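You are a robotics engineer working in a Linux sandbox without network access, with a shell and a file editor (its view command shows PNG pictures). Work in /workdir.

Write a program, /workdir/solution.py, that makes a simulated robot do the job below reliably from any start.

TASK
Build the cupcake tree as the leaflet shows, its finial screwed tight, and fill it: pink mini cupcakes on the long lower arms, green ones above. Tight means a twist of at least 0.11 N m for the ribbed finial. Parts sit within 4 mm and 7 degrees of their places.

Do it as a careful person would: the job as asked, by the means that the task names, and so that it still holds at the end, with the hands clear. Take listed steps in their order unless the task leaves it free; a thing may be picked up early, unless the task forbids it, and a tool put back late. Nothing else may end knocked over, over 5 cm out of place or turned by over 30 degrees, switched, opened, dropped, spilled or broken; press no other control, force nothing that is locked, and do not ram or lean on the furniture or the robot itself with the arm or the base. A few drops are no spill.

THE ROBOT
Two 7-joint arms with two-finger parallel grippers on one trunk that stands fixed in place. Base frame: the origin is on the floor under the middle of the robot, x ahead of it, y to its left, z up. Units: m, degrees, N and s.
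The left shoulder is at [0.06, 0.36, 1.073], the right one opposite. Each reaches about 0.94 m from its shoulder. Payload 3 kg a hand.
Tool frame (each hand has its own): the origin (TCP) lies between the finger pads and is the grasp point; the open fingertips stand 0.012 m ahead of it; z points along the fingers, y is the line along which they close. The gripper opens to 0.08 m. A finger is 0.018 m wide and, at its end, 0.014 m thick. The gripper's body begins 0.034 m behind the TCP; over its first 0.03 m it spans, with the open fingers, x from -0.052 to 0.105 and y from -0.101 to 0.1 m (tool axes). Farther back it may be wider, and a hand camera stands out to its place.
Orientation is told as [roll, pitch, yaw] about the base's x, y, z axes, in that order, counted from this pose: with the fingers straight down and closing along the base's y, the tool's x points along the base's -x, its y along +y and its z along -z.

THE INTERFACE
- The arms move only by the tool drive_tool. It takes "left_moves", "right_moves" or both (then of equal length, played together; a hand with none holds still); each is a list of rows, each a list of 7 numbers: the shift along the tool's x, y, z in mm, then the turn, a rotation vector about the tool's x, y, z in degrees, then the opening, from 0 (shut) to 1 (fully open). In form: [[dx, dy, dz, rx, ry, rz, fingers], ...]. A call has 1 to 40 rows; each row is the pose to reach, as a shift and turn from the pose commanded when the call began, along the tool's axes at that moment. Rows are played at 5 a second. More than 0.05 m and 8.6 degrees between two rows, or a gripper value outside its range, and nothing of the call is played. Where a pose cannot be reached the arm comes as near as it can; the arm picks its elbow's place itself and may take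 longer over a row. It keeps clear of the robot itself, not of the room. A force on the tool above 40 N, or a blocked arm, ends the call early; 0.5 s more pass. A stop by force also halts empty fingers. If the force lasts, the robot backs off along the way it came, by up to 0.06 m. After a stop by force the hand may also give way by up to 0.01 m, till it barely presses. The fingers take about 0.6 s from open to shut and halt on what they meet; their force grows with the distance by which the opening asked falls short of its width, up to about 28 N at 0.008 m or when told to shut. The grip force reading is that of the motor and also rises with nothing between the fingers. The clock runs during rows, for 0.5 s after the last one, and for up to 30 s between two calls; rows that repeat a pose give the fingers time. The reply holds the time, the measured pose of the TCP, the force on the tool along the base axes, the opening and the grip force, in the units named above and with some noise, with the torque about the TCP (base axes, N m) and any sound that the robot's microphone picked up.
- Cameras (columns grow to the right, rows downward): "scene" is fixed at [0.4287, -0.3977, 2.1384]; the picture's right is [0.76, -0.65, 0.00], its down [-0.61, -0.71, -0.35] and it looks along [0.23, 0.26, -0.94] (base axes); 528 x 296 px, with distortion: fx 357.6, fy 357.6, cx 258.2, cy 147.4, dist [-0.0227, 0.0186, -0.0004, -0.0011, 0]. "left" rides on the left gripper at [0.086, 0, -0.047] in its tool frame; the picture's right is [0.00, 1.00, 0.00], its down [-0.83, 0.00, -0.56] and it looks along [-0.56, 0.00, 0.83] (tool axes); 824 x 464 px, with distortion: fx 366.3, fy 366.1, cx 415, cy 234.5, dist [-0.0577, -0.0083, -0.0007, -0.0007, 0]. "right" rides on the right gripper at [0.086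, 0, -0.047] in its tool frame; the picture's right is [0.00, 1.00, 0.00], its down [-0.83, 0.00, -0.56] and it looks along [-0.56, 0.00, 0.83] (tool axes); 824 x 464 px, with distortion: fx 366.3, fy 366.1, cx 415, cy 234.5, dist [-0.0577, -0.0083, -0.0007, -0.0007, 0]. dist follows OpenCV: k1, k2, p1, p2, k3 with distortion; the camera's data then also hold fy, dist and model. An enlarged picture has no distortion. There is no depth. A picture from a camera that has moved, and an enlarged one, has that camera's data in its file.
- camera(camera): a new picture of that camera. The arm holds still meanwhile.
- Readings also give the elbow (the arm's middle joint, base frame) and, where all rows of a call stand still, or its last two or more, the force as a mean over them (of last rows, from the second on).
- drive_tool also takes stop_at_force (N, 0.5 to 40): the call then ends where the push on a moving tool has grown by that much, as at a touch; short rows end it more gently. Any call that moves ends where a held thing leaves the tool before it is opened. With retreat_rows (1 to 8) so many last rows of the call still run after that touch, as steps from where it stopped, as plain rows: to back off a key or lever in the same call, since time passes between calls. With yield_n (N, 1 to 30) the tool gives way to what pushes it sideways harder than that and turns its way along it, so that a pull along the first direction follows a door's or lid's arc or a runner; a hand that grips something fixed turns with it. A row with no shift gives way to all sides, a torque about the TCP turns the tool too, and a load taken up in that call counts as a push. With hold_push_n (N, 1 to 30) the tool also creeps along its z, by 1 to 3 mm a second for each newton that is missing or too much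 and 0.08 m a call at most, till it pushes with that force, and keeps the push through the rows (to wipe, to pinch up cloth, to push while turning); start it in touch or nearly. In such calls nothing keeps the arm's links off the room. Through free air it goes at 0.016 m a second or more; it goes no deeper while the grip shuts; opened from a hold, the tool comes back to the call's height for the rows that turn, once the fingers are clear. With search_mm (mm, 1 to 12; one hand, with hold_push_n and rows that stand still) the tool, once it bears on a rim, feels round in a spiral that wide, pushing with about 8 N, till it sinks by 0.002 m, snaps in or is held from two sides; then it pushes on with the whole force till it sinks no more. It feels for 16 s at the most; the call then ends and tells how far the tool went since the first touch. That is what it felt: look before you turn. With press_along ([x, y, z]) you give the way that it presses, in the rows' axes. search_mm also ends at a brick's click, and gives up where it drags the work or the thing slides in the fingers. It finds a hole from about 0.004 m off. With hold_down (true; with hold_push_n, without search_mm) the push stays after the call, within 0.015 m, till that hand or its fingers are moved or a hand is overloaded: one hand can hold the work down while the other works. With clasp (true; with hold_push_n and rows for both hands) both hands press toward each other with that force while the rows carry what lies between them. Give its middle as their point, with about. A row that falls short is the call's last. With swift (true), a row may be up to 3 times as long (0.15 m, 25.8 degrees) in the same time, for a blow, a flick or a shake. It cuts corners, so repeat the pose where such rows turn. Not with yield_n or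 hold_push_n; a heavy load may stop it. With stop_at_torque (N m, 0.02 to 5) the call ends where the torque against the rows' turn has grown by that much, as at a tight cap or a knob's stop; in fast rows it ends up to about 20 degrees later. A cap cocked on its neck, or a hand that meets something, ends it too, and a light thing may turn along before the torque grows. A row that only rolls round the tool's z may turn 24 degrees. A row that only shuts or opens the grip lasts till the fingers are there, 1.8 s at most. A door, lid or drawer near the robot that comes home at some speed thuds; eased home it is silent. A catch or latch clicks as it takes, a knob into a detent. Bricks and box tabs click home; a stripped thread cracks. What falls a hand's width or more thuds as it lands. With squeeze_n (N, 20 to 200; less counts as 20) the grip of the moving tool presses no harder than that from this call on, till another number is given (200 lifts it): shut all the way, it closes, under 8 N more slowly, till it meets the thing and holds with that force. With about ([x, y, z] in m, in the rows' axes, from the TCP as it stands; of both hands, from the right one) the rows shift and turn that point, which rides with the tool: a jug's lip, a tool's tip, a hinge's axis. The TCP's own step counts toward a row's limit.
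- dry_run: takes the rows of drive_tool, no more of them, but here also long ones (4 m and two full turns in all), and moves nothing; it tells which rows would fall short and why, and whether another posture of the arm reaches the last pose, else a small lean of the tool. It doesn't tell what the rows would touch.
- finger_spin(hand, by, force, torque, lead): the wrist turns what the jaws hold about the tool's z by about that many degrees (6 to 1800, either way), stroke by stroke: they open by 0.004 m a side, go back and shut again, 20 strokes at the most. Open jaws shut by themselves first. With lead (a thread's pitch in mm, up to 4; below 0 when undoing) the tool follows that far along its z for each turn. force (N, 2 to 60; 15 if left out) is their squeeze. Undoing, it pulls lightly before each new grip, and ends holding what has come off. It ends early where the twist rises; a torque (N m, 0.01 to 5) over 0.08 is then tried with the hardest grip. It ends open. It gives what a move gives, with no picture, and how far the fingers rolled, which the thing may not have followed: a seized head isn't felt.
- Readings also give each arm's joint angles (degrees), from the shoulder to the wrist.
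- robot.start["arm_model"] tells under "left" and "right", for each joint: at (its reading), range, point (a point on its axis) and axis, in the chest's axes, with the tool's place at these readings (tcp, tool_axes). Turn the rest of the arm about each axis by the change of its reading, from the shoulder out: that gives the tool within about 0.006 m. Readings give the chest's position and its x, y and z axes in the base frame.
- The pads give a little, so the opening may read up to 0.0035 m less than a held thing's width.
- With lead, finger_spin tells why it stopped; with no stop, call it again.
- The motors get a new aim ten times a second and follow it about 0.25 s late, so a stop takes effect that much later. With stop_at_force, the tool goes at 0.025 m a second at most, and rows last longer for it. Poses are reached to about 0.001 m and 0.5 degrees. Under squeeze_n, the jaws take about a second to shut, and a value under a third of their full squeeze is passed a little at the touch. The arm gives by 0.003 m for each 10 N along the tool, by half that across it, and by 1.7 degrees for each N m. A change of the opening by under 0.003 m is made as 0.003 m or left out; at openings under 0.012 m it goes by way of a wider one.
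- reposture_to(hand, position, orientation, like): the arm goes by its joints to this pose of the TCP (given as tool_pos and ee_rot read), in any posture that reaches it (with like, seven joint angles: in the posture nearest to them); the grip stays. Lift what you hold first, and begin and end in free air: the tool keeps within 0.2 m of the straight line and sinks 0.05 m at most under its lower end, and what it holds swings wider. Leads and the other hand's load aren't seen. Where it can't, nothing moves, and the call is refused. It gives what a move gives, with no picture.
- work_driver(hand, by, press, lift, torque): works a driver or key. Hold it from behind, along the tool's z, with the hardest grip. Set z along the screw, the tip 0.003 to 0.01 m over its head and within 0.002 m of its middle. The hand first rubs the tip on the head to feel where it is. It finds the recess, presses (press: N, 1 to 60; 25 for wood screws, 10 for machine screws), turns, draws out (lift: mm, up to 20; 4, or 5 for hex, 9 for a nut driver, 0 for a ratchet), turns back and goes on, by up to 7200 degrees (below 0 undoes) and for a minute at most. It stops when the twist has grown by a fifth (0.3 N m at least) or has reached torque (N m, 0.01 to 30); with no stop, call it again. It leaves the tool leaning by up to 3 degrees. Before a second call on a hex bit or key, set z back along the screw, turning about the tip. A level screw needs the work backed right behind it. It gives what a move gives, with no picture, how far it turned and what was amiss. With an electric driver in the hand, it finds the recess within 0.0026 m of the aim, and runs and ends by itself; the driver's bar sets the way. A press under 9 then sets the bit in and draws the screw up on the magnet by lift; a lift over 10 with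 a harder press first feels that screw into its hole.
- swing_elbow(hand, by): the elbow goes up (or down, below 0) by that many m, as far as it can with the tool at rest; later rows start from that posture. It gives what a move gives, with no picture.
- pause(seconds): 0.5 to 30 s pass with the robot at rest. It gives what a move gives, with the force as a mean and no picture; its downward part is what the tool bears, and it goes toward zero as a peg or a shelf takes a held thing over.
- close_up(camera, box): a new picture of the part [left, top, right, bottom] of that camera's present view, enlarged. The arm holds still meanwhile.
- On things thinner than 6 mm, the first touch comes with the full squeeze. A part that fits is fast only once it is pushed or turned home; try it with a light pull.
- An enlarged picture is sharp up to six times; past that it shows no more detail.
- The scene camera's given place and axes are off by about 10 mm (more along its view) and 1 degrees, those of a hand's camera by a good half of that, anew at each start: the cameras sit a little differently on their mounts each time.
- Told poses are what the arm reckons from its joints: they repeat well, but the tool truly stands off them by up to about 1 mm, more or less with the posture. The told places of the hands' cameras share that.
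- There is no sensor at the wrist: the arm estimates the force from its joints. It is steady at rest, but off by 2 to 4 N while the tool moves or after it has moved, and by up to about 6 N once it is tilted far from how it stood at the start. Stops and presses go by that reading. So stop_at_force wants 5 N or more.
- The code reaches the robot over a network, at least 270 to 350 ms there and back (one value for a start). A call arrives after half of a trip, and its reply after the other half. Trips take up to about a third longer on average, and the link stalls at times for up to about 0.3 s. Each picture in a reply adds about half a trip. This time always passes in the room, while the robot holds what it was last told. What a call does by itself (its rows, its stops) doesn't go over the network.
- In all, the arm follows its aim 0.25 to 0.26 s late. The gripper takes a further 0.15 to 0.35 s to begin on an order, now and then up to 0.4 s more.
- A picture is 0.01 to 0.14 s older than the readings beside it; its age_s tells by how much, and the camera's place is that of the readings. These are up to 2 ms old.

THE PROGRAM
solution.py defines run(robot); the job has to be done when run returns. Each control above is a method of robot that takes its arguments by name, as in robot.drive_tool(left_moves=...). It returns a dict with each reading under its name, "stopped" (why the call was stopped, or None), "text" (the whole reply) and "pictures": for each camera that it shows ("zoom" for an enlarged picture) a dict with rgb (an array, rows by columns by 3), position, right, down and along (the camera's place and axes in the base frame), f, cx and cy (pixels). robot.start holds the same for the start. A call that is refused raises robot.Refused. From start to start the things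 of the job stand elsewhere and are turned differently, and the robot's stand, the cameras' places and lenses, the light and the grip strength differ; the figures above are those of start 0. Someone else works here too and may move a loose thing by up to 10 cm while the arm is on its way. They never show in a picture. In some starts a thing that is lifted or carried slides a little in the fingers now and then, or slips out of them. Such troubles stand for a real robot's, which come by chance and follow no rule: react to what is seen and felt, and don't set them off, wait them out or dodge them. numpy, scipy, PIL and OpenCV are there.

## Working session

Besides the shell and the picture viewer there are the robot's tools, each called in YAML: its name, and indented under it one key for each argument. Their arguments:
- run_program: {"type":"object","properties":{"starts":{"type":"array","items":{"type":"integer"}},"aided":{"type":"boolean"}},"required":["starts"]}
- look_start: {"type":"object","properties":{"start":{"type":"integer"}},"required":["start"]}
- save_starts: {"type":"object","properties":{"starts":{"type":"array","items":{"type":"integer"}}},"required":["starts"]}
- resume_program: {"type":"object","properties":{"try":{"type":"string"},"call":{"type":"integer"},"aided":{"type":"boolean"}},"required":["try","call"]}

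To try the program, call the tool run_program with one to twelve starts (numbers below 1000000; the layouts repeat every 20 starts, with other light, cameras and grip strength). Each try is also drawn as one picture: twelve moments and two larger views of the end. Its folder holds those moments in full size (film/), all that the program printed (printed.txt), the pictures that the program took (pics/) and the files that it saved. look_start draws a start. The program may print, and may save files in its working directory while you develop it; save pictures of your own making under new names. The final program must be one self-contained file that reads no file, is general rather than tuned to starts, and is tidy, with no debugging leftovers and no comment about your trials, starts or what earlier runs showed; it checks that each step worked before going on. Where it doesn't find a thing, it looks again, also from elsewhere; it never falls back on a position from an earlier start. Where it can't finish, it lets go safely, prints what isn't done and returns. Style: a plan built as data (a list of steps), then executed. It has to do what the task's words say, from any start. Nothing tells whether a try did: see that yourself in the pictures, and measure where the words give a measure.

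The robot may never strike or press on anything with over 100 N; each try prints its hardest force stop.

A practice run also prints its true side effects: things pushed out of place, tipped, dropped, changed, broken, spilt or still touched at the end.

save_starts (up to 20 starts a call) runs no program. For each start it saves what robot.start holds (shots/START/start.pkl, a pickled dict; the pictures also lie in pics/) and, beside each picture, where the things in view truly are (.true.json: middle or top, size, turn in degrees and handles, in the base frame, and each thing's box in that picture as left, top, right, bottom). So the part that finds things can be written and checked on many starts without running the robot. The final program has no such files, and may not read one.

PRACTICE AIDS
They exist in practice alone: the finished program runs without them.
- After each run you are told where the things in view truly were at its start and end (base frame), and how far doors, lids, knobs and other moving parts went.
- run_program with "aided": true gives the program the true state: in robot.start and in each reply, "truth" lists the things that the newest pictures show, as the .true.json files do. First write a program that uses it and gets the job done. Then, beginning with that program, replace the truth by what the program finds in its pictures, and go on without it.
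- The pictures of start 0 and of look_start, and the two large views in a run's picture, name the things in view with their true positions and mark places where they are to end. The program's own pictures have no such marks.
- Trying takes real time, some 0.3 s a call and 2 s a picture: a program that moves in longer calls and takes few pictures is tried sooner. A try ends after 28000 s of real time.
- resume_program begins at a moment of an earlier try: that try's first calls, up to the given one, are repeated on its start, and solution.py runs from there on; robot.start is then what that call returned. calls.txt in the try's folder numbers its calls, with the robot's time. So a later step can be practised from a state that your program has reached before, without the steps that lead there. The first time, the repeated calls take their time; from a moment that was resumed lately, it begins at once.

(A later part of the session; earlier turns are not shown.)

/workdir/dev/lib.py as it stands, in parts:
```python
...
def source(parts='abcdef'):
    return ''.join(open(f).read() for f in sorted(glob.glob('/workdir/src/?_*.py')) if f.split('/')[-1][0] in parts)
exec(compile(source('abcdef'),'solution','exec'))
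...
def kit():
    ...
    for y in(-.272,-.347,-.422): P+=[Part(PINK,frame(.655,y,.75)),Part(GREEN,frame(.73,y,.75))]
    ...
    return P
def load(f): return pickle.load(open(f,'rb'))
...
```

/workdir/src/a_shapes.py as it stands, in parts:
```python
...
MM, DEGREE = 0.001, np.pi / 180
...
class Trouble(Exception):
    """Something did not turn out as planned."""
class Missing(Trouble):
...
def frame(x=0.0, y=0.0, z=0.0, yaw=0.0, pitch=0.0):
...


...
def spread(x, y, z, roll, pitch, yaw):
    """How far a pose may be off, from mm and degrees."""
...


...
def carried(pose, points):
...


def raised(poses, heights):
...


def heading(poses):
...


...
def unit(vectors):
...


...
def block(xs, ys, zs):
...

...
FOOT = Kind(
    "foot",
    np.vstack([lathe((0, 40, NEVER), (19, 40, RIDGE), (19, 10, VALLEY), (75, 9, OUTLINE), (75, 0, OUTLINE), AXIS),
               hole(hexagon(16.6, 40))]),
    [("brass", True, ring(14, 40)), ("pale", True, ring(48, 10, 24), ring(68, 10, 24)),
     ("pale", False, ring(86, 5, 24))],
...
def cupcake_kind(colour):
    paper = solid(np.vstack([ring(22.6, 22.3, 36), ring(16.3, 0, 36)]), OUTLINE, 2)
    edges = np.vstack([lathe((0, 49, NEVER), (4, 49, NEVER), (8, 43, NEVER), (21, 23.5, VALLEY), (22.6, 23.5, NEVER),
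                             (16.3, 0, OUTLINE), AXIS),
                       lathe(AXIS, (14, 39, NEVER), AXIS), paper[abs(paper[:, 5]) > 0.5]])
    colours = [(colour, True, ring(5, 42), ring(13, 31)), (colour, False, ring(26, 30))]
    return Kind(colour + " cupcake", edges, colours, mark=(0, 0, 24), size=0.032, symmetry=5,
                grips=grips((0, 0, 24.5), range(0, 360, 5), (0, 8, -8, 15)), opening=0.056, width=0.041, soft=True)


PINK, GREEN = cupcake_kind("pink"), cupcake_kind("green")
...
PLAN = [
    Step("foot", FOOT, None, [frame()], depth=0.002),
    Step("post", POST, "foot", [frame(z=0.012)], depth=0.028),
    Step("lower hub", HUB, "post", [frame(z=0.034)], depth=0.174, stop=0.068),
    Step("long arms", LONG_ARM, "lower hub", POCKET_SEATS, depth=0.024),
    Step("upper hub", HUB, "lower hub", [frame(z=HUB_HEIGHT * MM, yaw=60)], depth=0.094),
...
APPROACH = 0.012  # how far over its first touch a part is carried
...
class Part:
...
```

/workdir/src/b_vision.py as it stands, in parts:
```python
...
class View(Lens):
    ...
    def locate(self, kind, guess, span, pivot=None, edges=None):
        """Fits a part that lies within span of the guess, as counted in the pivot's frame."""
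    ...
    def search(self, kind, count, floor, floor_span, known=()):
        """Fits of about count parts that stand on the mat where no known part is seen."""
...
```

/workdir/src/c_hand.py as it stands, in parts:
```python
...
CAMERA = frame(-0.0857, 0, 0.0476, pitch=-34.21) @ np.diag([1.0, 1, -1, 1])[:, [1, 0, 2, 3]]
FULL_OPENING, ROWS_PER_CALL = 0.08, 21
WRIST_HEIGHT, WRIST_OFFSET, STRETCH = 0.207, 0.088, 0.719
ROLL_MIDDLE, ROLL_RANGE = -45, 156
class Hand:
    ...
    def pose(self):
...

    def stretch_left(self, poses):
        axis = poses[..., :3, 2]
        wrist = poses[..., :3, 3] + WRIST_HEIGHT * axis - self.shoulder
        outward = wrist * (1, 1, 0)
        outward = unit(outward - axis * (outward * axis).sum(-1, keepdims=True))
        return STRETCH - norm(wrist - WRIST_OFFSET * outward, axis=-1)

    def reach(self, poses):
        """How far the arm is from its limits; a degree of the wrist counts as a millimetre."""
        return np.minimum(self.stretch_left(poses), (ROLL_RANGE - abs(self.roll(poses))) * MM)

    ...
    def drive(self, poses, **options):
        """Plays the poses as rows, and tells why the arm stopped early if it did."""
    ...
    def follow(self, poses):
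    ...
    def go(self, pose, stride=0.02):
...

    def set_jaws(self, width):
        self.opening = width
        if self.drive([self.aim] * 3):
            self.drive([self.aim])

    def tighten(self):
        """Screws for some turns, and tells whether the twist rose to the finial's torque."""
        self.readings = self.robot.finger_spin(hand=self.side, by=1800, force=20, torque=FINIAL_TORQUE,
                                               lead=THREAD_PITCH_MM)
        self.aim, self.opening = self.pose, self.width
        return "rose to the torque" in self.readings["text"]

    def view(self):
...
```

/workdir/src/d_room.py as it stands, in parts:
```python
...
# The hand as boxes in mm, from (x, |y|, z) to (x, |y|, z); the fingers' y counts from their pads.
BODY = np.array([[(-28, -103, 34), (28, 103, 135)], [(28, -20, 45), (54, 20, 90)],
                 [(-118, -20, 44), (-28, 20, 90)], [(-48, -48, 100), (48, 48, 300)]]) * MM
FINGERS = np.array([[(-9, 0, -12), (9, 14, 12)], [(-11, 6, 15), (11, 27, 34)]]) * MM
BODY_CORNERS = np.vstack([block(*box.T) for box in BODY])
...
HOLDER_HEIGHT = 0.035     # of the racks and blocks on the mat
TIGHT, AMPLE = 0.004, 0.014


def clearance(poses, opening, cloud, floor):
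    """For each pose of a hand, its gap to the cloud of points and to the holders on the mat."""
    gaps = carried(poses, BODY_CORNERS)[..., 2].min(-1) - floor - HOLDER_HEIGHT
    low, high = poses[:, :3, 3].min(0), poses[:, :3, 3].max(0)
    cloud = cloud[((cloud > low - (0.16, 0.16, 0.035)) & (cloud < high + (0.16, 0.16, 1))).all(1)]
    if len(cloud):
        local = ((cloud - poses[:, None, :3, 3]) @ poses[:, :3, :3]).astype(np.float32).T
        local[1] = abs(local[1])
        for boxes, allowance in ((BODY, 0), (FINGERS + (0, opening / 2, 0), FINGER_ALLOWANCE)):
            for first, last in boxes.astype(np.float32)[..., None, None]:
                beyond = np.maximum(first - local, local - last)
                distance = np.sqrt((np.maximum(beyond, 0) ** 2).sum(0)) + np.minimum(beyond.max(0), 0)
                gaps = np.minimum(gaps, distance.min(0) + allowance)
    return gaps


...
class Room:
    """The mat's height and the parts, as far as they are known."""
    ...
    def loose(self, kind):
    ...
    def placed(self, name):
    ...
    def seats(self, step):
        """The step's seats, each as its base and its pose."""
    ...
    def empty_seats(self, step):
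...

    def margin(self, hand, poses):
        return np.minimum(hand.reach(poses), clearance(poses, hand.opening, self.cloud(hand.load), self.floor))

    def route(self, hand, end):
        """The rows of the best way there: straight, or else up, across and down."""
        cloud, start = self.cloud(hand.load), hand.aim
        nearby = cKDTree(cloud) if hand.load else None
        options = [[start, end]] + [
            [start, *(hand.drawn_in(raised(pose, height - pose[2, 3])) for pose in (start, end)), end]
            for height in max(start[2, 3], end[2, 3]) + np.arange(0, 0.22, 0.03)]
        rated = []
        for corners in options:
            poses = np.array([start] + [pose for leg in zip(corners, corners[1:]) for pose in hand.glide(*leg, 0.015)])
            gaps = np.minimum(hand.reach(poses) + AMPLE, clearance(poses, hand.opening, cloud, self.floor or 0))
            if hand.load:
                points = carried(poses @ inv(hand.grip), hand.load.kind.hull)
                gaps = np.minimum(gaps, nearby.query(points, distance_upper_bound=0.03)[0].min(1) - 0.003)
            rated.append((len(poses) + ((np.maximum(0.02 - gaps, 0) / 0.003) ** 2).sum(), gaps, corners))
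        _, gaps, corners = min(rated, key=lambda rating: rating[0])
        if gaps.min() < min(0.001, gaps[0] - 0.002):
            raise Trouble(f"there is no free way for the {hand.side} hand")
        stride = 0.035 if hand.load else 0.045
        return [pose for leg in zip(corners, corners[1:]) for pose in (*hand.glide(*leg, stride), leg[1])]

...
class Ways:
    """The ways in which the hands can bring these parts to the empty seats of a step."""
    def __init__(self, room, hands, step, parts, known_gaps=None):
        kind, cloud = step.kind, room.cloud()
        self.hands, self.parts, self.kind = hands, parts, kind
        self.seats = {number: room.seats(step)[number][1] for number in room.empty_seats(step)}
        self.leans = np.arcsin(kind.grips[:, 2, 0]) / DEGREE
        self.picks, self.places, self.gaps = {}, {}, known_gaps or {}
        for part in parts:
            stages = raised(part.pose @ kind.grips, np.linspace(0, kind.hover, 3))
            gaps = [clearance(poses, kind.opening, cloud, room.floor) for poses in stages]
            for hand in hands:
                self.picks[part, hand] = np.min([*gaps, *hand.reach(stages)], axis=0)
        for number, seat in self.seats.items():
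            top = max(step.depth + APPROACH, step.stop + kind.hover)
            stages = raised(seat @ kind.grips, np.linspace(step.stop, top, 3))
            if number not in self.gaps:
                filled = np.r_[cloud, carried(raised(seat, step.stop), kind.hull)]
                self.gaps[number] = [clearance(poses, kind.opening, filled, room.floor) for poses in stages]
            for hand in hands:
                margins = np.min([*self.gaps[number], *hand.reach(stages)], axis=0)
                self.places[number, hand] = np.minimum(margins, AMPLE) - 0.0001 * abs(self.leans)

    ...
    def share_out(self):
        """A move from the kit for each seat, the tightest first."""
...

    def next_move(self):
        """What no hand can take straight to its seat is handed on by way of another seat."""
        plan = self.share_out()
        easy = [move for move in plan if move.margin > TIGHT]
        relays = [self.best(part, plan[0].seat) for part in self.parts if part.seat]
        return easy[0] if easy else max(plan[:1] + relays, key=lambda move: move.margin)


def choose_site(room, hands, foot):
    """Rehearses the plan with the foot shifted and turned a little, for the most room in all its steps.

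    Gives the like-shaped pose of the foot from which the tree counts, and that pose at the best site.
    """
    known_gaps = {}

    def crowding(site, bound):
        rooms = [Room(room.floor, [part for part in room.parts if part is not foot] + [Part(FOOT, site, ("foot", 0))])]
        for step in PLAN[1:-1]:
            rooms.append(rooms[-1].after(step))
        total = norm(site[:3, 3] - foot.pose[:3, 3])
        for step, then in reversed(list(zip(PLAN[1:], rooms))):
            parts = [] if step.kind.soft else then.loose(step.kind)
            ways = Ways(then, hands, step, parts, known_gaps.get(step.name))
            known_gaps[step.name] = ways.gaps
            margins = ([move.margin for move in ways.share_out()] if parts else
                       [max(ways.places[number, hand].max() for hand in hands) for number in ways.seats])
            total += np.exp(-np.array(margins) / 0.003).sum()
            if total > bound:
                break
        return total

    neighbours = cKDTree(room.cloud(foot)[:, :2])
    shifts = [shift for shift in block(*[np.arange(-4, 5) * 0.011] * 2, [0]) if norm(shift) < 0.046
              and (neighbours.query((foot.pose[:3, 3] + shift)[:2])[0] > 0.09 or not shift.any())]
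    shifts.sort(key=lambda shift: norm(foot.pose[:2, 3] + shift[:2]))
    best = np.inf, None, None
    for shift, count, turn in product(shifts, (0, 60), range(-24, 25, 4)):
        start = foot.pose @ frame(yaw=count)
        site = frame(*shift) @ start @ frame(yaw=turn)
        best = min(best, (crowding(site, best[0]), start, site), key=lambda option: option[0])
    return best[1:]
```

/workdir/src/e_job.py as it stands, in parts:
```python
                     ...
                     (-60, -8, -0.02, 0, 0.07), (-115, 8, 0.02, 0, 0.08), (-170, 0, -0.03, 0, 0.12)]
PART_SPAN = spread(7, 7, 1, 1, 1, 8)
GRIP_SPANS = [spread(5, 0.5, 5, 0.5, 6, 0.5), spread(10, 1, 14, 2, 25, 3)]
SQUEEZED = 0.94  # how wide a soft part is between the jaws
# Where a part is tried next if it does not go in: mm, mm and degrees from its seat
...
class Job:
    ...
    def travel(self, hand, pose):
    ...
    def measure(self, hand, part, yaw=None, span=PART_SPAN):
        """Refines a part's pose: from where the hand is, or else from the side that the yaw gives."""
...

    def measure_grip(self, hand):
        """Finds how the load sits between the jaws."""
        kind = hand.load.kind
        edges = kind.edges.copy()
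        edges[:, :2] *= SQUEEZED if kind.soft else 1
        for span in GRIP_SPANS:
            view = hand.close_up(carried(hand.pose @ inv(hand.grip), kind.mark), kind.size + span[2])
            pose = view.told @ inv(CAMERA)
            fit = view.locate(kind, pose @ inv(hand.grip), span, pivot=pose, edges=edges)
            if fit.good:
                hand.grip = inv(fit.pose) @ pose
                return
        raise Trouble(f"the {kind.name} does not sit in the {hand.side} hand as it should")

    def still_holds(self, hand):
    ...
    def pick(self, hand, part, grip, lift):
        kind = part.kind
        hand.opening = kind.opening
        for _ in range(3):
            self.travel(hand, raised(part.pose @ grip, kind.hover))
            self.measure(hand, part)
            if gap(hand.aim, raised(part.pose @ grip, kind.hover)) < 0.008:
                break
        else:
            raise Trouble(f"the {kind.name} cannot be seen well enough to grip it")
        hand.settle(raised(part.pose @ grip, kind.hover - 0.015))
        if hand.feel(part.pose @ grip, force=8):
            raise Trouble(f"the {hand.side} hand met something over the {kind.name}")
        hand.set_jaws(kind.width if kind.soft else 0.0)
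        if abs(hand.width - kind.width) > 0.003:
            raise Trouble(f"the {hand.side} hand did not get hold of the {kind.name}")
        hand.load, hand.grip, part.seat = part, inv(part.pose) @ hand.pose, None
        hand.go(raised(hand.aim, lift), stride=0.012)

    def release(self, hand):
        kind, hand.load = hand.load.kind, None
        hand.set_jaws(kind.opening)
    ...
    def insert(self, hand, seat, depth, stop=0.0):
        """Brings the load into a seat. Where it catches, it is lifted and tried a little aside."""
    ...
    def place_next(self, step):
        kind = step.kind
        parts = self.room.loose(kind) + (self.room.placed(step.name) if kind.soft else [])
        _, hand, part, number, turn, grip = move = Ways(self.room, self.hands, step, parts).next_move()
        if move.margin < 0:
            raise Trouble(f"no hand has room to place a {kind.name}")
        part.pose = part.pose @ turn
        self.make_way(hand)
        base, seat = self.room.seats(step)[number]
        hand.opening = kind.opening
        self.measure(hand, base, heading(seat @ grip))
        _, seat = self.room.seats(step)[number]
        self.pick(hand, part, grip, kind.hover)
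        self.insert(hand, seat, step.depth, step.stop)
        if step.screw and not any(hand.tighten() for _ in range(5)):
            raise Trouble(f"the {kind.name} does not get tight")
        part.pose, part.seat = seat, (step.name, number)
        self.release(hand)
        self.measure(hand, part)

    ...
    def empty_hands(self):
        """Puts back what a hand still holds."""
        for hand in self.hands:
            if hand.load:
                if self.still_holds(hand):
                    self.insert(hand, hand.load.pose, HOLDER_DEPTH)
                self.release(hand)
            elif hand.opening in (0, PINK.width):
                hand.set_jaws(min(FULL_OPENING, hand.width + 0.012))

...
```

run_program:
  starts: [10,14]
  aided: true

```text
start 10: the program ran to its end; ended at 377 s after 279 calls; force stops 0; side effects: none; picture: runs/019_start10/film.png
truly, at the start (base frame, m): cupcake tree foot middle [0.795, -0.05, 0.77], turned -60.0 degrees; six-sided post middle [0.855, -0.21, 0.858], turned -90.0 degrees; arm hub middle [0.655, -0.19, 0.79], turned -90.0 degrees; long cup arm middle [0.71, 0.322, 0.778], turned 0.0 degrees; pink mini cupcake middle [0.655, -0.272, 0.774], turned -90.0 degrees; long cup arm middle [0.71, 0.214, 0.778], turned 0.0 degrees; pink mini cupcake middle [0.655, -0.347, 0.774], turned -90.0 degrees; long cup arm middle [0.71, 0.106, 0.778], turned 0.0 degrees; pink mini cupcake middle [0.655, -0.422, 0.774], turned -90.0 degrees; arm hub middle [0.743, -0.19, 0.79], turned -90.0 degrees; short cup arm middle [0.69, 0.268, 0.778], turned 0.0 degrees; green mini cupcake middle [0.73, -0.272, 0.774], turned -90.0 degrees; short cup arm middle [0.69, 0.16, 0.778], turned 0.0 degrees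; green mini cupcake middle [0.73, -0.347, 0.774], turned -90.0 degrees; short cup arm middle [0.69, 0.052, 0.778], turned 0.0 degrees; green mini cupcake middle [0.73, -0.422, 0.774], turned -90.0 degrees
truly, at the end (base frame, m): cupcake tree foot middle [0.795, -0.05, 0.77], turned -60.0 degrees; six-sided post middle [0.855, -0.21, 0.858], turned -90.0 degrees; arm hub middle [0.655, -0.19, 0.79], turned -90.0 degrees; long cup arm middle [0.71, 0.322, 0.778], turned 0.0 degrees; pink mini cupcake middle [0.654, -0.272, 0.774], turned -90.0 degrees; long cup arm middle [0.71, 0.214, 0.778], turned 0.0 degrees; pink mini cupcake middle [0.655, -0.346, 0.774], turned -90.0 degrees; long cup arm middle [0.71, 0.106, 0.778], turned 0.0 degrees; pink mini cupcake middle [0.655, -0.421, 0.774], turned -90.0 degrees; arm hub middle [0.743, -0.19, 0.79], turned -90.0 degrees; short cup arm middle [0.69, 0.268, 0.778], turned 0.0 degrees; green mini cupcake middle [0.73, -0.272, 0.774], turned -90.0 degrees; short cup arm middle [0.69, 0.16, 0.778], turned 0.0 degrees; green mini cupcake middle [0.73, -0.347, 0.774], turned -90.0 degrees; short cup arm middle [0.69, 0.052, 0.778], turned 0.0 degrees; green mini cupcake middle [0.73, -0.421, 0.774], turned -90.0 degrees

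start 14: the program ran to its end; ended at 394 s after 278 calls; force stops 0; side effects: none; picture: runs/019_start14/film.png
truly, at the start (base frame, m): cupcake tree foot middle [0.795, -0.05, 0.77], turned -60.0 degrees; six-sided post middle [0.855, -0.21, 0.858], turned -90.0 degrees; arm hub middle [0.655, -0.19, 0.79], turned -90.0 degrees; long cup arm middle [0.71, 0.322, 0.778], turned 0.0 degrees; pink mini cupcake middle [0.655, -0.272, 0.774], turned -90.0 degrees; long cup arm middle [0.71, 0.214, 0.778], turned 0.0 degrees; pink mini cupcake middle [0.655, -0.347, 0.774], turned -90.0 degrees; long cup arm middle [0.71, 0.106, 0.778], turned 0.0 degrees; pink mini cupcake middle [0.655, -0.422, 0.774], turned -90.0 degrees; arm hub middle [0.743, -0.19, 0.79], turned -90.0 degrees; short cup arm middle [0.69, 0.268, 0.778], turned 0.0 degrees; green mini cupcake middle [0.73, -0.272, 0.774], turned -90.0 degrees; short cup arm middle [0.69, 0.16, 0.778], turned 0.0 degrees; green mini cupcake middle [0.73, -0.347, 0.774], turned -90.0 degrees; short cup arm middle [0.69, 0.052, 0.778], turned 0.0 degrees; green mini cupcake middle [0.73, -0.422, 0.774], turned -90.0 degrees
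truly, at the end (base frame, m): cupcake tree foot middle [0.795, -0.05, 0.77], turned -60.0 degrees; six-sided post middle [0.855, -0.21, 0.858], turned -90.0 degrees; arm hub middle [0.655, -0.19, 0.79], turned -90.0 degrees; long cup arm middle [0.71, 0.322, 0.778], turned 0.0 degrees; pink mini cupcake middle [0.655, -0.272, 0.774], turned -90.0 degrees; long cup arm middle [0.71, 0.214, 0.778], turned 0.0 degrees; pink mini cupcake middle [0.655, -0.347, 0.774], turned -90.0 degrees; long cup arm middle [0.71, 0.106, 0.778], turned 0.0 degrees; pink mini cupcake middle [0.655, -0.422, 0.774], turned -90.0 degrees; arm hub middle [0.743, -0.19, 0.79], turned -90.0 degrees; short cup arm middle [0.69, 0.268, 0.778], turned 0.0 degrees; green mini cupcake middle [0.73, -0.272, 0.774], turned -90.0 degrees; short cup arm middle [0.69, 0.16, 0.778], turned 0.0 degrees; green mini cupcake middle [0.73, -0.347, 0.774], turned -90.0 degrees; short cup arm middle [0.69, 0.052, 0.778], turned 0.0 degrees; green mini cupcake middle [0.73, -0.422, 0.774], turned -90.0 degrees
```

```bash
cd /workdir; cat runs/019_start1?/log.txt
```

```text
45.3 -1.8 45.0:42.1/0.6(1.6)>42.1/0.6 45.2:42.5/0.9(1.6)>42.5/0.5 45.4:42.7/0.3(1.6)>42.7/0.8 45.5:42.8/0.9(1.6)>42.8/1.2 44.8:42.1/1.0(1.4)>42.1/0.4 45.2:45.2/0.0(1.1)>45.2/0.0 45.2:45.2/0.1(1.0)>45.2/0.1 45.2:45.2/0.0(1.0)>45.2/0.1 45.2:45.2/0.0(1.1)>45.2/0.1 45.2:45.2/0.1(1.1)>45.2/0.0
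45.3 -2.4 45.2:42.3/1.1!(1.4)>42.3/0.9 45.4:42.5/1.0(1.6)>42.5/1.2 45.5:42.7/1.0!(1.5)>42.7/0.8 45.7:42.8/0.2(1.5)>42.8/0.5 44.8:41.2/1.4(1.5)>41.2/0.8 45.2:42.5/1.1!(1.5)>42.5/1.0 45.4:42.7/0.7(1.6)>42.7/0.9 45.5:42.8/0.5!(1.4)>42.8/0.9 44.8:41.0/1.1(1.3)>41.2/1.8 45.2:42.5/0.1!(1.4)>42.5/0.9
41,42.4 42.1/0.1(2.3)>42.3/0.6 42.5/0.1(2.2)>42.5/0.1 40.7/0.4(1.4)>40.7/0.3 40.9/0.6(1.6)>40.9/0.6 40.9/0.7(1.7)>40.9/0.9 41.0/0.4(1.6)>41.0/0.3 41.0/0.8(1.5)>41.0/0.2 42.7/0.1(2.4)>42.7/0.1 40.9/0.1(1.5)>40.9/0.2 40.9/0.4(1.4)>40.9/0.4
47.6 -1.8 -1.8 47.9:44.8:42.1/0.9!(1.3)>42.1/1.4 47.2:47.2:47.2/0.1(1.1)>47.2/0.0 47.2:47.2:47.2/0.1(1.0)>47.2/0.0 47.2:47.2:47.2/0.1(1.0)>47.2/0.1 47.2:47.2:47.2/0.1(1.1)>47.2/0.1 47.2:47.2:47.2/0.1(1.1)>47.2/0.1 47.2:47.2:47.2/0.1(1.1)>47.2/0.0 47.2:47.2:47.2/0.0(1.1)>47.2/0.1 47.2:47.2:47.2/0.1(1.1)>47.2/0.0 47.2:47.2:47.2/0.0(1.0)>47.2/0.2
45.3 -1.3 45.2:45.2/0.1(1.1)>45.2/0.0 45.2:45.2/0.1(1.0)>45.2/0.0 45.2:45.2/0.2(1.0)>45.2/0.1 45.2:45.2/0.1(1.1)>45.2/0.1 45.2:45.2/0.0(1.1)>45.2/0.1 45.2:45.2/0.0(1.1)>45.2/0.0 45.2:45.2/0.1(1.1)>45.2/0.0 45.2:45.2/0.0(1.0)>45.2/0.0 45.2:45.2/0.0(1.1)>45.2/0.1 45.2:45.2/0.0(1.1)>45.2/0.0
45.3 -3,+1.2 45.2:42.5/1.3(1.3)>42.5/1.2 45.4:42.7/1.2(1.2)>42.7/0.6 45.5:42.8/0.8(1.7)>42.8/0.6 45.7:43.0/0.9(1.3)>42.8/1.4 44.8:43.6/1.2(2.3)>44.5/0.1 45.5:42.7/0.1(1.8)>42.7/0.8 45.5:42.8/0.8(1.3)>42.7/0.1 45.7:42.8/0.5(1.2)>42.8/0.2 44.8:41.9/1.2(1.2)>41.9/0.4 44.8:42.1/1.0(1.8)>42.1/0.5
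45.3 -1.8 45.0:42.5/0.7!(1.5)>42.4/0.9 45.4:42.9/0.9(1.5)>42.8/0.8 45.8:45.8/0.2(1.1)>45.8/0.0 45.8:45.8/0.1(1.0)>45.8/0.0 45.8:45.8/0.1(1.1)>45.8/0.1 45.8:45.8/0.2(1.1)>45.8/0.1 45.8:45.8/0.0(1.1)>45.8/0.1 45.8:45.8/0.2(1.2)>45.8/0.0 45.8:45.8/0.0(1.1)>45.8/0.1 45.8:45.8/0.1(1.1)>45.8/0.0
45.3 -2.4 45.8:43.2/0.9(1.5)>43.2/1.0 45.1:42.5/1.0!(1.6)>42.5/1.0 45.5:42.8/0.9!(1.6)>42.8/0.4 44.9:42.3/1.1!(1.8)>42.3/0.6 45.2:42.6/0.5!(1.7)>42.6/0.9 45.8:43.0/0.7(1.7)>43.0/0.4 45.0:42.5/1.2(1.4)>42.4/0.5 45.4:42.8/1.4!(1.5)>42.6/0.8 45.8:43.2/0.2(1.6)>43.0/0.4 45.0:42.4/0.4!(1.6)>42.4/0.9
41,42.4 42.1/1.3(1.5)>41.9/1.3 42.6/1.0(2.2)>42.8/0.5 42.6/0.8(2.3)>42.6/0.7 42.6/0.9(2.2)>42.8/0.3 42.6/0.0(2.4)>42.8/0.1 42.5/0.9(2.4)>42.6/0.5 42.6/0.4(2.5)>42.6/1.3 42.6/0.9(2.3)>42.6/1.3 41.3/1.6(1.7)>41.3/0.7 41.9/1.6(1.5)>41.7/0.8
47.6 -1.8 -1.8 47.7:44.9:42.3/1.1!(1.6)>42.3/0.6 47.3:47.3:47.3/0.0(1.1)>47.3/0.0 47.3:47.3:47.3/0.1(1.2)>47.3/0.1 47.3:47.3:47.3/0.1(1.0)>47.3/0.1 47.3:47.3:47.3/0.0(1.1)>47.3/0.1 47.3:47.3:47.3/0.0(1.1)>47.3/0.1 47.3:47.3:47.3/0.0(1.1)>47.3/0.0 47.3:47.3:47.3/0.0(1.1)>47.3/0.0 47.3:47.3:47.3/0.1(1.1)>47.3/0.0 47.3:47.3:47.3/0.0(1.1)>47.3/0.2
45.3 -1.3 45.2:45.2/0.2(1.0)>45.2/0.2 45.2:45.2/0.0(1.2)>45.2/0.0 45.2:45.2/0.1(1.2)>45.2/0.1 45.2:45.2/0.1(1.1)>45.2/0.2 45.2:45.2/0.0(1.1)>45.2/0.0 45.2:45.2/0.0(1.1)>45.2/0.1 45.2:45.2/0.1(1.1)>45.2/0.1 45.2:45.2/0.0(1.1)>45.2/0.1 45.2:45.2/0.1(1.1)>45.2/0.0 45.2:45.2/0.1(1.1)>45.2/0.1
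45.3 -3,+1.2 45.2:43.0/1.1(1.8)>42.6/0.9 45.8:43.3/0.9(1.3)>43.0/0.4 45.0:43.6/0.0(2.0)>42.5/1.6 45.2:42.6/0.9(1.8)>42.6/0.5 45.6:43.2/0.7(1.3)>42.9/0.5 44.9:43.3/0.1(2.0)>43.6/1.0 45.5:43.2/0.7(1.3)>42.8/1.1 44.9:43.0/0.7(2.2)>43.2/0.5 45.1:42.5/0.7(1.8)>42.4/0.7 45.4:43.0/1.3(1.3)>42.8/0.6
```

```bash
cd /workdir; for s in 10 11 12 13; do echo "-- $s"; grep held runs/015_start$s/log.txt | grep -v 'left the tool' | python3 -c "
import sys,re,numpy as np
for l in sys.stdin:
    m=np.array(re.search(r'moved \[(.*?)\]',l)[1].split(),float)
    if abs(m).max()>2.5 and 'cupcake' not in l: print(l.rstrip()[:150])
"; done; sed -n '/== upper hub/,/== short/p' runs/015_start13/log.txt | cut -c1-140 | grep -v drive_tool; sed -n '/== lower hub/,/== long/p' runs/015_start11/log.txt | cut -c1-140| grep -v drive_tool; grep -h finger_spin runs/015_start1?/log.txt | cut -c1-150
```

```text
-- 10
-- 11
-- 12
-- 13
== upper hub call 141 t 271
  #145 hub e0.50 c0.92 moved [ 0.3  0.9  0.5 -0.3  0.1 -7.8] err [0.06 0.16 0.71] yaw -7.1 (true tilt 0) 
  pick right hub [ 742.99 -191.4   750.93] yaw 80 lean 0
  #147 hub e0.97 c1.00 moved [ 0.5 -0.8  0.  -0.   0.1  0.1] err [ 0.07 -0.44  0.95] yaw -0.1 (true tilt 0) 
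  #150 feel 8 N False off [ 0.16 -0.02 -1.62] F [0.8 1.  1.1] J7 -47 model -66
  holds w 0.0569 f 24.2 J [-16.  46.  37.  88. -32.  56. -48.]
  #154 hub held e0.93 c1.00 moved [ 0.5 -0.  -0.1  0.3 -0.2  0. ] err [ 0.04 -0.01  1.02] yaw -0.2 (true tilt 1) 
  #156 feel 6 N True off [-0.56 -0.52 76.61] F [ 0.5 -0.3  0.3] J7 -26 model -39
  #157 feel 9 N True off [-0.37 -0.38 76.55] F [-0.2  0.1  1.2] J7 -26 model -38
  #159 hub held e0.91 c1.00 moved [ 0.2 -0.  -0.   0.1  0.4  0.1] err [0.4  0.45 0.41] yaw 0.3 (true tilt 1) 
  #161 feel 6 N True off [ 0.34 -0.25 77.32] F [-1.6  0.1  0.7] J7 -27 model -38
  #162 feel 9 N True off [-0.97 -0.   76.6 ] F [ 0.8 -0.6  0.1] J7 -27 model -38
  #164 hub held e0.94 c1.00 moved [-0.1 -0.   0.1 -0.   0.1  0. ] err [-0.37  0.34  1.04] yaw -0.1 (true tilt 0) 
  #168 feel 6 N True off [ 0.02 -0.25  4.65] F [1.2 0.1 0.1] J7 -28 model -41
  #171 hub e0.98 c1.00 moved [-0.1  0.2 -0.   0.2  0.1  3. ] err [ 0.52 -0.56  0.67] yaw -0.1 (true tilt 0) 
== short arms call 170 t 321
== lower hub call 69 t 143
  #72 post e0.80 c0.68 moved [ 0.2  0.3  0.1 -0.1  0.1  0.1] err [-0.71 -0.51 -0.15] yaw 0.2 (true tilt 0) 
  pick right hub [ 653.59 -190.02  750.34] yaw 20 lean 0
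  #74 hub e0.99 c1.00 moved [-0.5 -0.6 -1.  -0.  -0.  -0.1] err [-0.7   0.23 -0.63] yaw 0.1 (true tilt 0) 
  #77 feel 8 N False off [-0.2  -0.18 -0.59] F [ 1.4 -0.8 -1.1] J7 8 model -4
  holds w 0.0568 f 25.4 J [ -5.  28.  22. 112. -15.  43.   6.]
  #81 hub held e0.91 c1.00 moved [-0.5 -0.3  0.3  0.2 -0.1 -0. ] err [-0.36  0.34 -0.3 ] yaw 0.2 (true tilt 0) 
  #85 feel 6 N False off [ 0.34 -0.12 -0.52] F [ 0.9 -1.5 -3.1] J7 -36 model -47
  #88 hub e0.70 c1.00 moved [-0.2 -0.6 -0.4  0.1 -0.1  0. ] err [-0.81  0.14 -0.6 ] yaw 0.3 (true tilt 0) 
== long arms call 87 t 174
  #232 finger_spin F [1.2, 1.0, 2.6] w 0.0452 fingers rolled: 1040.0 | strokes: 7
  #233 finger_spin F [-1.8, -1.5, 2.9] w 0.0452 fingers rolled: 900.0 | strokes: 6
  #234 finger_spin F [-0.1, -1.6, -0.9] w 0.0454 fingers rolled: 569.0 | strokes: 6 | stopped: the twist at the wrist rose to the torque asked for
  #232 finger_spin F [-0.4, 0.2, 0.3] w 0.0445 fingers rolled: 1030.0 | strokes: 7
  #233 finger_spin F [-0.1, -0.4, 0.2] w 0.0445 fingers rolled: 910.0 | strokes: 6
  #234 finger_spin F [-0.2, -0.4, 0.0] w 0.0445 fingers rolled: 544.0 | strokes: 6 | stopped: the twist at the wrist rose to the torque asked for
```

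```bash
cd /workdir; cat > dev/ed.py <<'E'
def sub(f,a,b):
    f='/workdir/src/'+{'a':'a_shapes.py','b':'b_vision.py','c':'c_hand.py','d':'d_room.py','e':'e_job.py'}.get(f,'../dev/'+f)
    s=open(f).read(); assert s.count(a)==1,(f,a,s.count(a)); open(f,'w').write(s.replace(a,b))
def between(f,a,b,new):
    f='/workdir/src/'+{'a':'a_shapes.py','b':'b_vision.py','c':'c_hand.py','d':'d_room.py','e':'e_job.py'}.get(f,'../dev/'+f)
    s=open(f).read(); assert s.count(a)==1,(f,a,s.count(a)); i=s.index(a); j=s.index(b,i) if b else len(s); open(f,'w').write(s[:i]+new+s[j:])
E
cd dev; python3 - <<'E'
from ed import *
sub('a','(0, 8, -8, 15)), opening=0.056, width=0.041, soft=True)','(0, 8, -8, 15)), opening=0.056, width=0.0425, soft=True)')
between('c','    def stretch_left(self, poses):','    def reach(','''    def wrist(self, poses):
        """The wrist's middle, and the direction along its axle to the side where the forearm joins it."""
        axis = poses[..., :3, 2]
        top = poses[..., :3, 3] + WRIST_HEIGHT * axis
        outward = (top - self.shoulder) * (1, 1, 0)
        outward = unit(outward - axis * (outward * axis).sum(-1, keepdims=True))
        return top - WRIST_OFFSET * outward, self.sign * np.cross(outward, axis)

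    def stretch_left(self, poses):
        return STRETCH - norm(self.wrist(poses)[0] - self.shoulder, axis=-1)

    def wrist_gap(self, poses, cloud):
        middle, along = self.wrist(poses)
        return cKDTree(cloud).query([middle, middle + WRIST_WIDTH * along])[0].min(0) - WRIST_RADIUS

''')
sub('c','WRIST_HEIGHT, WRIST_OFFSET, STRETCH = 0.207, 0.088, 0.719','WRIST_HEIGHT, WRIST_OFFSET, WRIST_WIDTH, WRIST_RADIUS, STRETCH = 0.207, 0.088, 0.075, 0.055, 0.719')
sub('c','FULL_OPENING, ROWS_PER_CALL = 0.08, 21','FULL_OPENING, JAW_STEP, ROWS_PER_CALL = 0.08, 0.0028, 21')
sub('c','''    def tighten(self):''','''    def pinch(self, width):
        """Closes lightly on a soft part.

        Jaws that halt short of the opening asked go on to squeeze hard. So they close to just clear of the
        part, and are then asked for a little less than their shortest step, which takes them past their aim.
        """
        self.set_jaws(width + JAW_STEP, rows=1)
        for share in (0.83, 0.92):
            if self.width > width + JAW_STEP / 2:
                self.set_jaws(self.width - share * JAW_STEP, rows=1)
        self.opening = self.width + 0.5 * MM

    def tighten(self):''')
between('c','    def set_jaws(self, width):','    def pinch(','''    def set_jaws(self, width, rows=3):
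        self.opening = width
        self.drive([self.aim] * rows)

''')
between('d','BODY = np.array(','FINGERS =','''BODY = np.array([[(-28, -103, 34), (28, 103, 150)], [(28, -20, 45), (54, 20, 90)],
                 [(-118, -20, 44), (-28, 20, 90)]]) * MM
NECK_RADIUS, NECK_START = 0.046, 0.09
''')
sub('d','''        local[1] = abs(local[1])
''','''        local[1] = abs(local[1])
        beside, below = np.hypot(local[0], local[1]) - NECK_RADIUS, NECK_START - local[2]
        gaps = np.minimum(gaps, np.where(below > 0, np.hypot(np.maximum(beside, 0), below), beside).min(0))
''')
between('d','    def margin(self, hand, poses):','    def route(','''    def after_move(self, step, move):
        return Room(self.floor, [part for part in self.parts if part is not move.part]
                    + [Part(step.kind, self.seats(step)[move.seat][1], (step.name, move.seat))])

    def margin(self, hand, poses):
        cloud = self.cloud(hand.load)
        return np.min([hand.reach(poses), hand.wrist_gap(poses, cloud),
                       clearance(poses, hand.opening, cloud, self.floor)], axis=0)

''')
sub('d','''            gaps = np.minimum(hand.reach(poses) + AMPLE, clearance(poses, hand.opening, cloud, self.floor or 0))
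''','''            gaps = np.min([hand.reach(poses) + AMPLE, hand.wrist_gap(poses, cloud),
                           clearance(poses, hand.opening, cloud, self.floor or 0)], axis=0)
''')
sub('d','''self.picks[part, hand] = np.min([*gaps, *hand.reach(stages)], axis=0)''','''self.picks[part, hand] = np.min([*gaps, *hand.reach(stages), hand.wrist_gap(stages[0], cloud)], axis=0)''')
between('d','    def next_move(self):','def choose_site(','''
def next_move(room, hands, step):
    """The move to make next. It must not block those that follow.

    A cupcake that no hand can take straight to its seat is handed on by way of another seat.
    """
    def tightest(move):
        then = room.after_move(step, move)
        return min(later.margin for later in [move] + Ways(then, hands, step, then.loose(step.kind)).share_out())

    relays = room.placed(step.name) if step.kind.soft else []
    ways = Ways(room, hands, step, room.loose(step.kind) + relays)
    plan = ways.share_out()
    if not step.kind.soft:
        return max(plan, key=tightest)
    easy = [move for move in plan if move.margin > TIGHT]
    return easy[0] if easy else max(plan[:1] + [ways.best(part, plan[0].seat) for part in relays],
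                                    key=lambda move: move.margin)


''')
sub('d','''    def crowding(site, bound):
''','''    def crowding(site, total, bound):
''')
sub('d','''        total = norm(site[:3, 3] - foot.pose[:3, 3])
''','')
between('d','    neighbours = cKDTree(room.cloud(foot)',None,'''    neighbours = cKDTree(room.cloud(foot)[:, :2])
    best = np.inf, None, None
    for spacing, radius, turns, penalty in SITE_SEARCHES:
        for shift in sorted(block(*[np.arange(-8, 9) * spacing] * 2, [0]), key=norm):
            cost = penalty + norm(shift)
            if norm(shift) > radius or (shift.any() and neighbours.query((foot.mark + shift)[:2])[0] < 0.09):
                continue
            for count, turn in product((0, 60), turns):
                if cost < best[0]:
                    start = foot.pose @ frame(yaw=count)
                    site = frame(*shift) @ start @ frame(yaw=turn)
                    best = min(best, (crowding(site, cost, best[0]), start, site), key=lambda option: option[0])
    return best[1:]


''')
sub('d','TIGHT, AMPLE = 0.004, 0.014\n','''TIGHT, AMPLE = 0.004, 0.014
# Where the foot may go: the grid's spacing, how far, by which turns, and how reluctantly
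SITE_SEARCHES = [(0.011, 0.046, range(-24, 25, 4), 0), (0.018, 0.15, range(-30, 30, 6), 2.5)]
''')
sub('e','''        parts = self.room.loose(kind) + (self.room.placed(step.name) if kind.soft else [])
        _, hand, part, number, turn, grip = move = Ways(self.room, self.hands, step, parts).next_move()
        if move.margin < 0:
''','''        margin, hand, part, number, turn, grip = next_move(self.room, self.hands, step)
        if margin < -0.003:
''')
sub('e','self.measure(hand, base, heading(seat @ grip))','self.measure(hand, base, heading(seat @ grip), TREE_SPAN)')
sub('e','PART_SPAN = spread(7, 7, 1, 1, 1, 8)\n','PART_SPAN, TREE_SPAN = spread(7, 7, 1, 1, 1, 8), spread(7, 7, 2, 1, 1, 3)\n')
sub('e','''        hand.set_jaws(kind.width if kind.soft else 0.0)
''','''        if kind.soft:
            hand.pinch(kind.width)
        else:
            hand.set_jaws(0.0)
''')
sub('e','''        hand.go(raised(hand.aim, lift), stride=0.012)
''','''        hand.go(raised(hand.aim, lift), stride=0.012)
        if not self.still_holds(hand):
            raise Trouble(f"the {kind.name} did not come along with the {hand.side} hand")
''')
sub('e','''        self.insert(hand, seat, step.depth, step.stop)
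''','''        if base.kind is FOOT:
            self.travel(hand, seat @ frame(z=step.depth + APPROACH) @ hand.grip)
            self.check(hand, base)
        self.insert(hand, seat, step.depth, step.stop)
''')
sub('e','''    def measure_grip(self, hand):''','''    def check(self, hand, part):
        """Makes sure, from where the hand is, that a part has not been moved."""
        fit = hand.view().locate(part.kind, part.pose, TREE_SPAN)
        if not fit.good or norm(carried(fit.pose, part.kind.mark) - part.mark) > 0.006:
            raise Missing(part)

    def measure_grip(self, hand):''')
sub('e','elif hand.opening in (0, PINK.width):','elif hand.opening == 0:')
sub('e','SQUEEZED = 0.94','SQUEEZED = 0.96')
E
cat > t7.py <<'E'
# Monte Carlo rehearsal of the planner with noise
from lib import *
class R: start=load('../shots/0/start.pkl')
hands=[Hand(R,s) for s in('left','right')]
def rehearse(seed,shift=0,cake=False):
    g=np.random.default_rng(seed)
    room=Room(.75,kit()); foot=room.parts[0]
    if shift:
        while True:
            a=g.uniform(0,7); d=g.uniform(.03,.1); p=frame(d*np.cos(a),d*np.sin(a))@foot.pose@frame(yaw=g.uniform(-30,30))
            if cKDTree(room.cloud(foot)[:,:2]).query(p[:2,3])[0]>.08: foot.pose=p; break
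    for p in room.parts: p.pose=frame(*g.normal(0,.0012,3))@p.pose@frame(yaw=g.uniform(0,5) if p.kind.soft else g.normal(0,.7))
    t=time.time(); f0=foot.pose[:2,3]*1000; foot.pose,site=choose_site(room,hands,foot); o=['%s->%s %d (%.0fs)'%(f0.round(),(site[:2,3]*1000).round(),heading(site),time.time()-t)]
    foot.pose=site@frame(*g.normal(0,.0007,2),0,g.normal(0,.7)); foot.seat=('foot',0); t=time.time()
    for step in PLAN[1:]:
        n=0; o.append(step.name[:2])
        while room.empty_seats(step) and n<6:
            S=room.seats(step); m=next_move(room,hands,step); n+=1
            o.append('%.0f'%(m.margin*1000)); m.part.pose=S[m.seat][1]@frame(*g.normal(0,.0006,3),g.normal(0,1.5)); m.part.seat=(step.name,m.seat)
    print(*o,'%.0fs'%(time.time()-t),flush=True)
if __name__=='__main__':
    for s in range(int(sys.argv[1]),int(sys.argv[2])): rehearse(s,len(sys.argv)>3)
    import resource; print(resource.getrusage(0).ru_maxrss)
E
python3 t7.py 0 12 > /tmp/a.txt & python3 t7.py 0 10 1 > /tmp/b.txt; wait; cat /tmp/a.txt /tmp/b.txt
```

```text
[795. -50.]->[751. -50.] 76 (10s) po 7 lo 7 lo 6 9 10 up 14 sh 8 8 9 fi 14 pi 6 9 9 9 gr 7 9 9 4s
[795. -49.]->[751. -60.] 79 (9s) po 8 lo 7 lo 6 9 11 up 14 sh 8 6 8 fi 14 pi 8 9 9 9 gr 7 9 9 5s
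[795. -51.]->[751. -51.] 78 (10s) po 7 lo 7 lo 7 9 10 up 14 sh 8 8 9 fi 14 pi 9 9 9 3 gr 7 9 9 4s
[797. -53.]->[753. -53.] 75 (10s) po 7 lo 7 lo 6 10 10 up 14 sh 8 8 8 fi 14 pi 7 9 9 9 gr 7 9 9 5s
[794. -50.]->[750. -61.] 80 (9s) po 8 lo 7 lo 6 9 12 up 14 sh 8 7 8 fi 14 pi 8 9 9 9 gr 7 9 9 4s
[794. -52.]->[750. -52.] 76 (10s) po 7 lo 7 lo 7 9 10 up 14 sh 8 8 9 fi 14 pi 6 9 9 9 gr 7 9 9 4s
[796. -48.]->[752. -48.] 75 (10s) po 8 lo 7 lo 7 9 11 up 14 sh 1 8 9 fi 14 pi 7 9 9 9 gr 7 9 9 4s
[795. -50.]->[751. -50.] 75 (10s) po 8 lo 7 lo 5 9 11 up 14 sh 1 8 9 fi 14 pi 8 9 9 9 gr 7 9 9 5s
[793. -52.]->[749. -52.] 75 (10s) po 7 lo 7 lo 5 10 11 up 14 sh 8 8 9 fi 14 pi 8 9 9 9 gr 7 9 9 5s
[794. -50.]->[750. -50.] 76 (10s) po 7 lo 7 lo 6 10 11 up 14 sh 1 8 9 fi 14 pi 8 9 9 9 gr 7 9 9 5s
[794. -51.]->[750. -51.] 76 (10s) po 7 lo 7 lo 6 9 11 up 14 sh 4 8 9 fi 14 pi 8 9 9 9 gr 7 9 9 5s
[795. -48.]->[751. -59.] 79 (10s) po 8 lo 7 lo 6 8 12 up 14 sh 8 5 8 fi 14 pi 5 9 9 9 gr 7 9 9 5s
125704
[883. -39.]->[739. -57.] 77 (27s) po 7 lo 7 lo 7 9 10 up 14 sh 8 8 9 fi 14 pi 8 9 9 9 gr 7 9 9 4s
[843. -31.]->[735. -67.] 73 (23s) po 7 lo 7 lo 6 9 11 up 9 sh 8 10 9 fi 14 pi 9 9 9 9 gr 7 9 9 4s
[852.  -6.]->[744. -60.] 73 (22s) po 8 lo 7 lo 6 10 10 up 14 sh 7 8 10 fi 14 pi 9 9 9 9 gr 7 9 9 5s
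[833. -24.]->[743. -60.] 70 (21s) po 8 lo 7 lo 6 9 11 up 14 sh 8 8 9 fi 14 pi 8 9 9 9 gr 7 9 9 5s
[858. -31.]->[732. -67.] 76 (25s) po 7 lo 7 lo 8 9 10 up 14 sh 8 10 9 fi 14 pi 9 9 9 9 gr 8 9 9 5s
[ 865. -101.]->[739. -65.] 72 (26s) po 8 lo 7 lo 6 9 11 up 9 sh 7 8 9 fi 14 pi 9 9 8 9 gr 7 9 9 5s
[817. -26.]->[727. -62.] 81 (18s) po 7 lo 7 lo 6 9 11 up 11 sh 8 8 9 fi 14 pi 9 9 9 9 gr 8 9 9 5s
[795.   3.]->[741. -69.] 75 (15s) po 7 lo 7 lo 6 10 10 up 14 sh 8 8 9 fi 14 pi 9 9 9 9 gr 7 9 9 5s
[ 860. -112.]->[734. -58.] 72 (21s) po 8 lo 7 lo 5 10 11 up 14 sh 8 8 9 fi 14 pi 8 9 9 9 gr 7 9 9 5s
[845. -58.]->[737. -58.] 72 (26s) po 8 lo 7 lo 6 10 10 up 11 sh 4 8 9 fi 14 pi 9 9 9 9 gr 7 9 9 5s
126568
```

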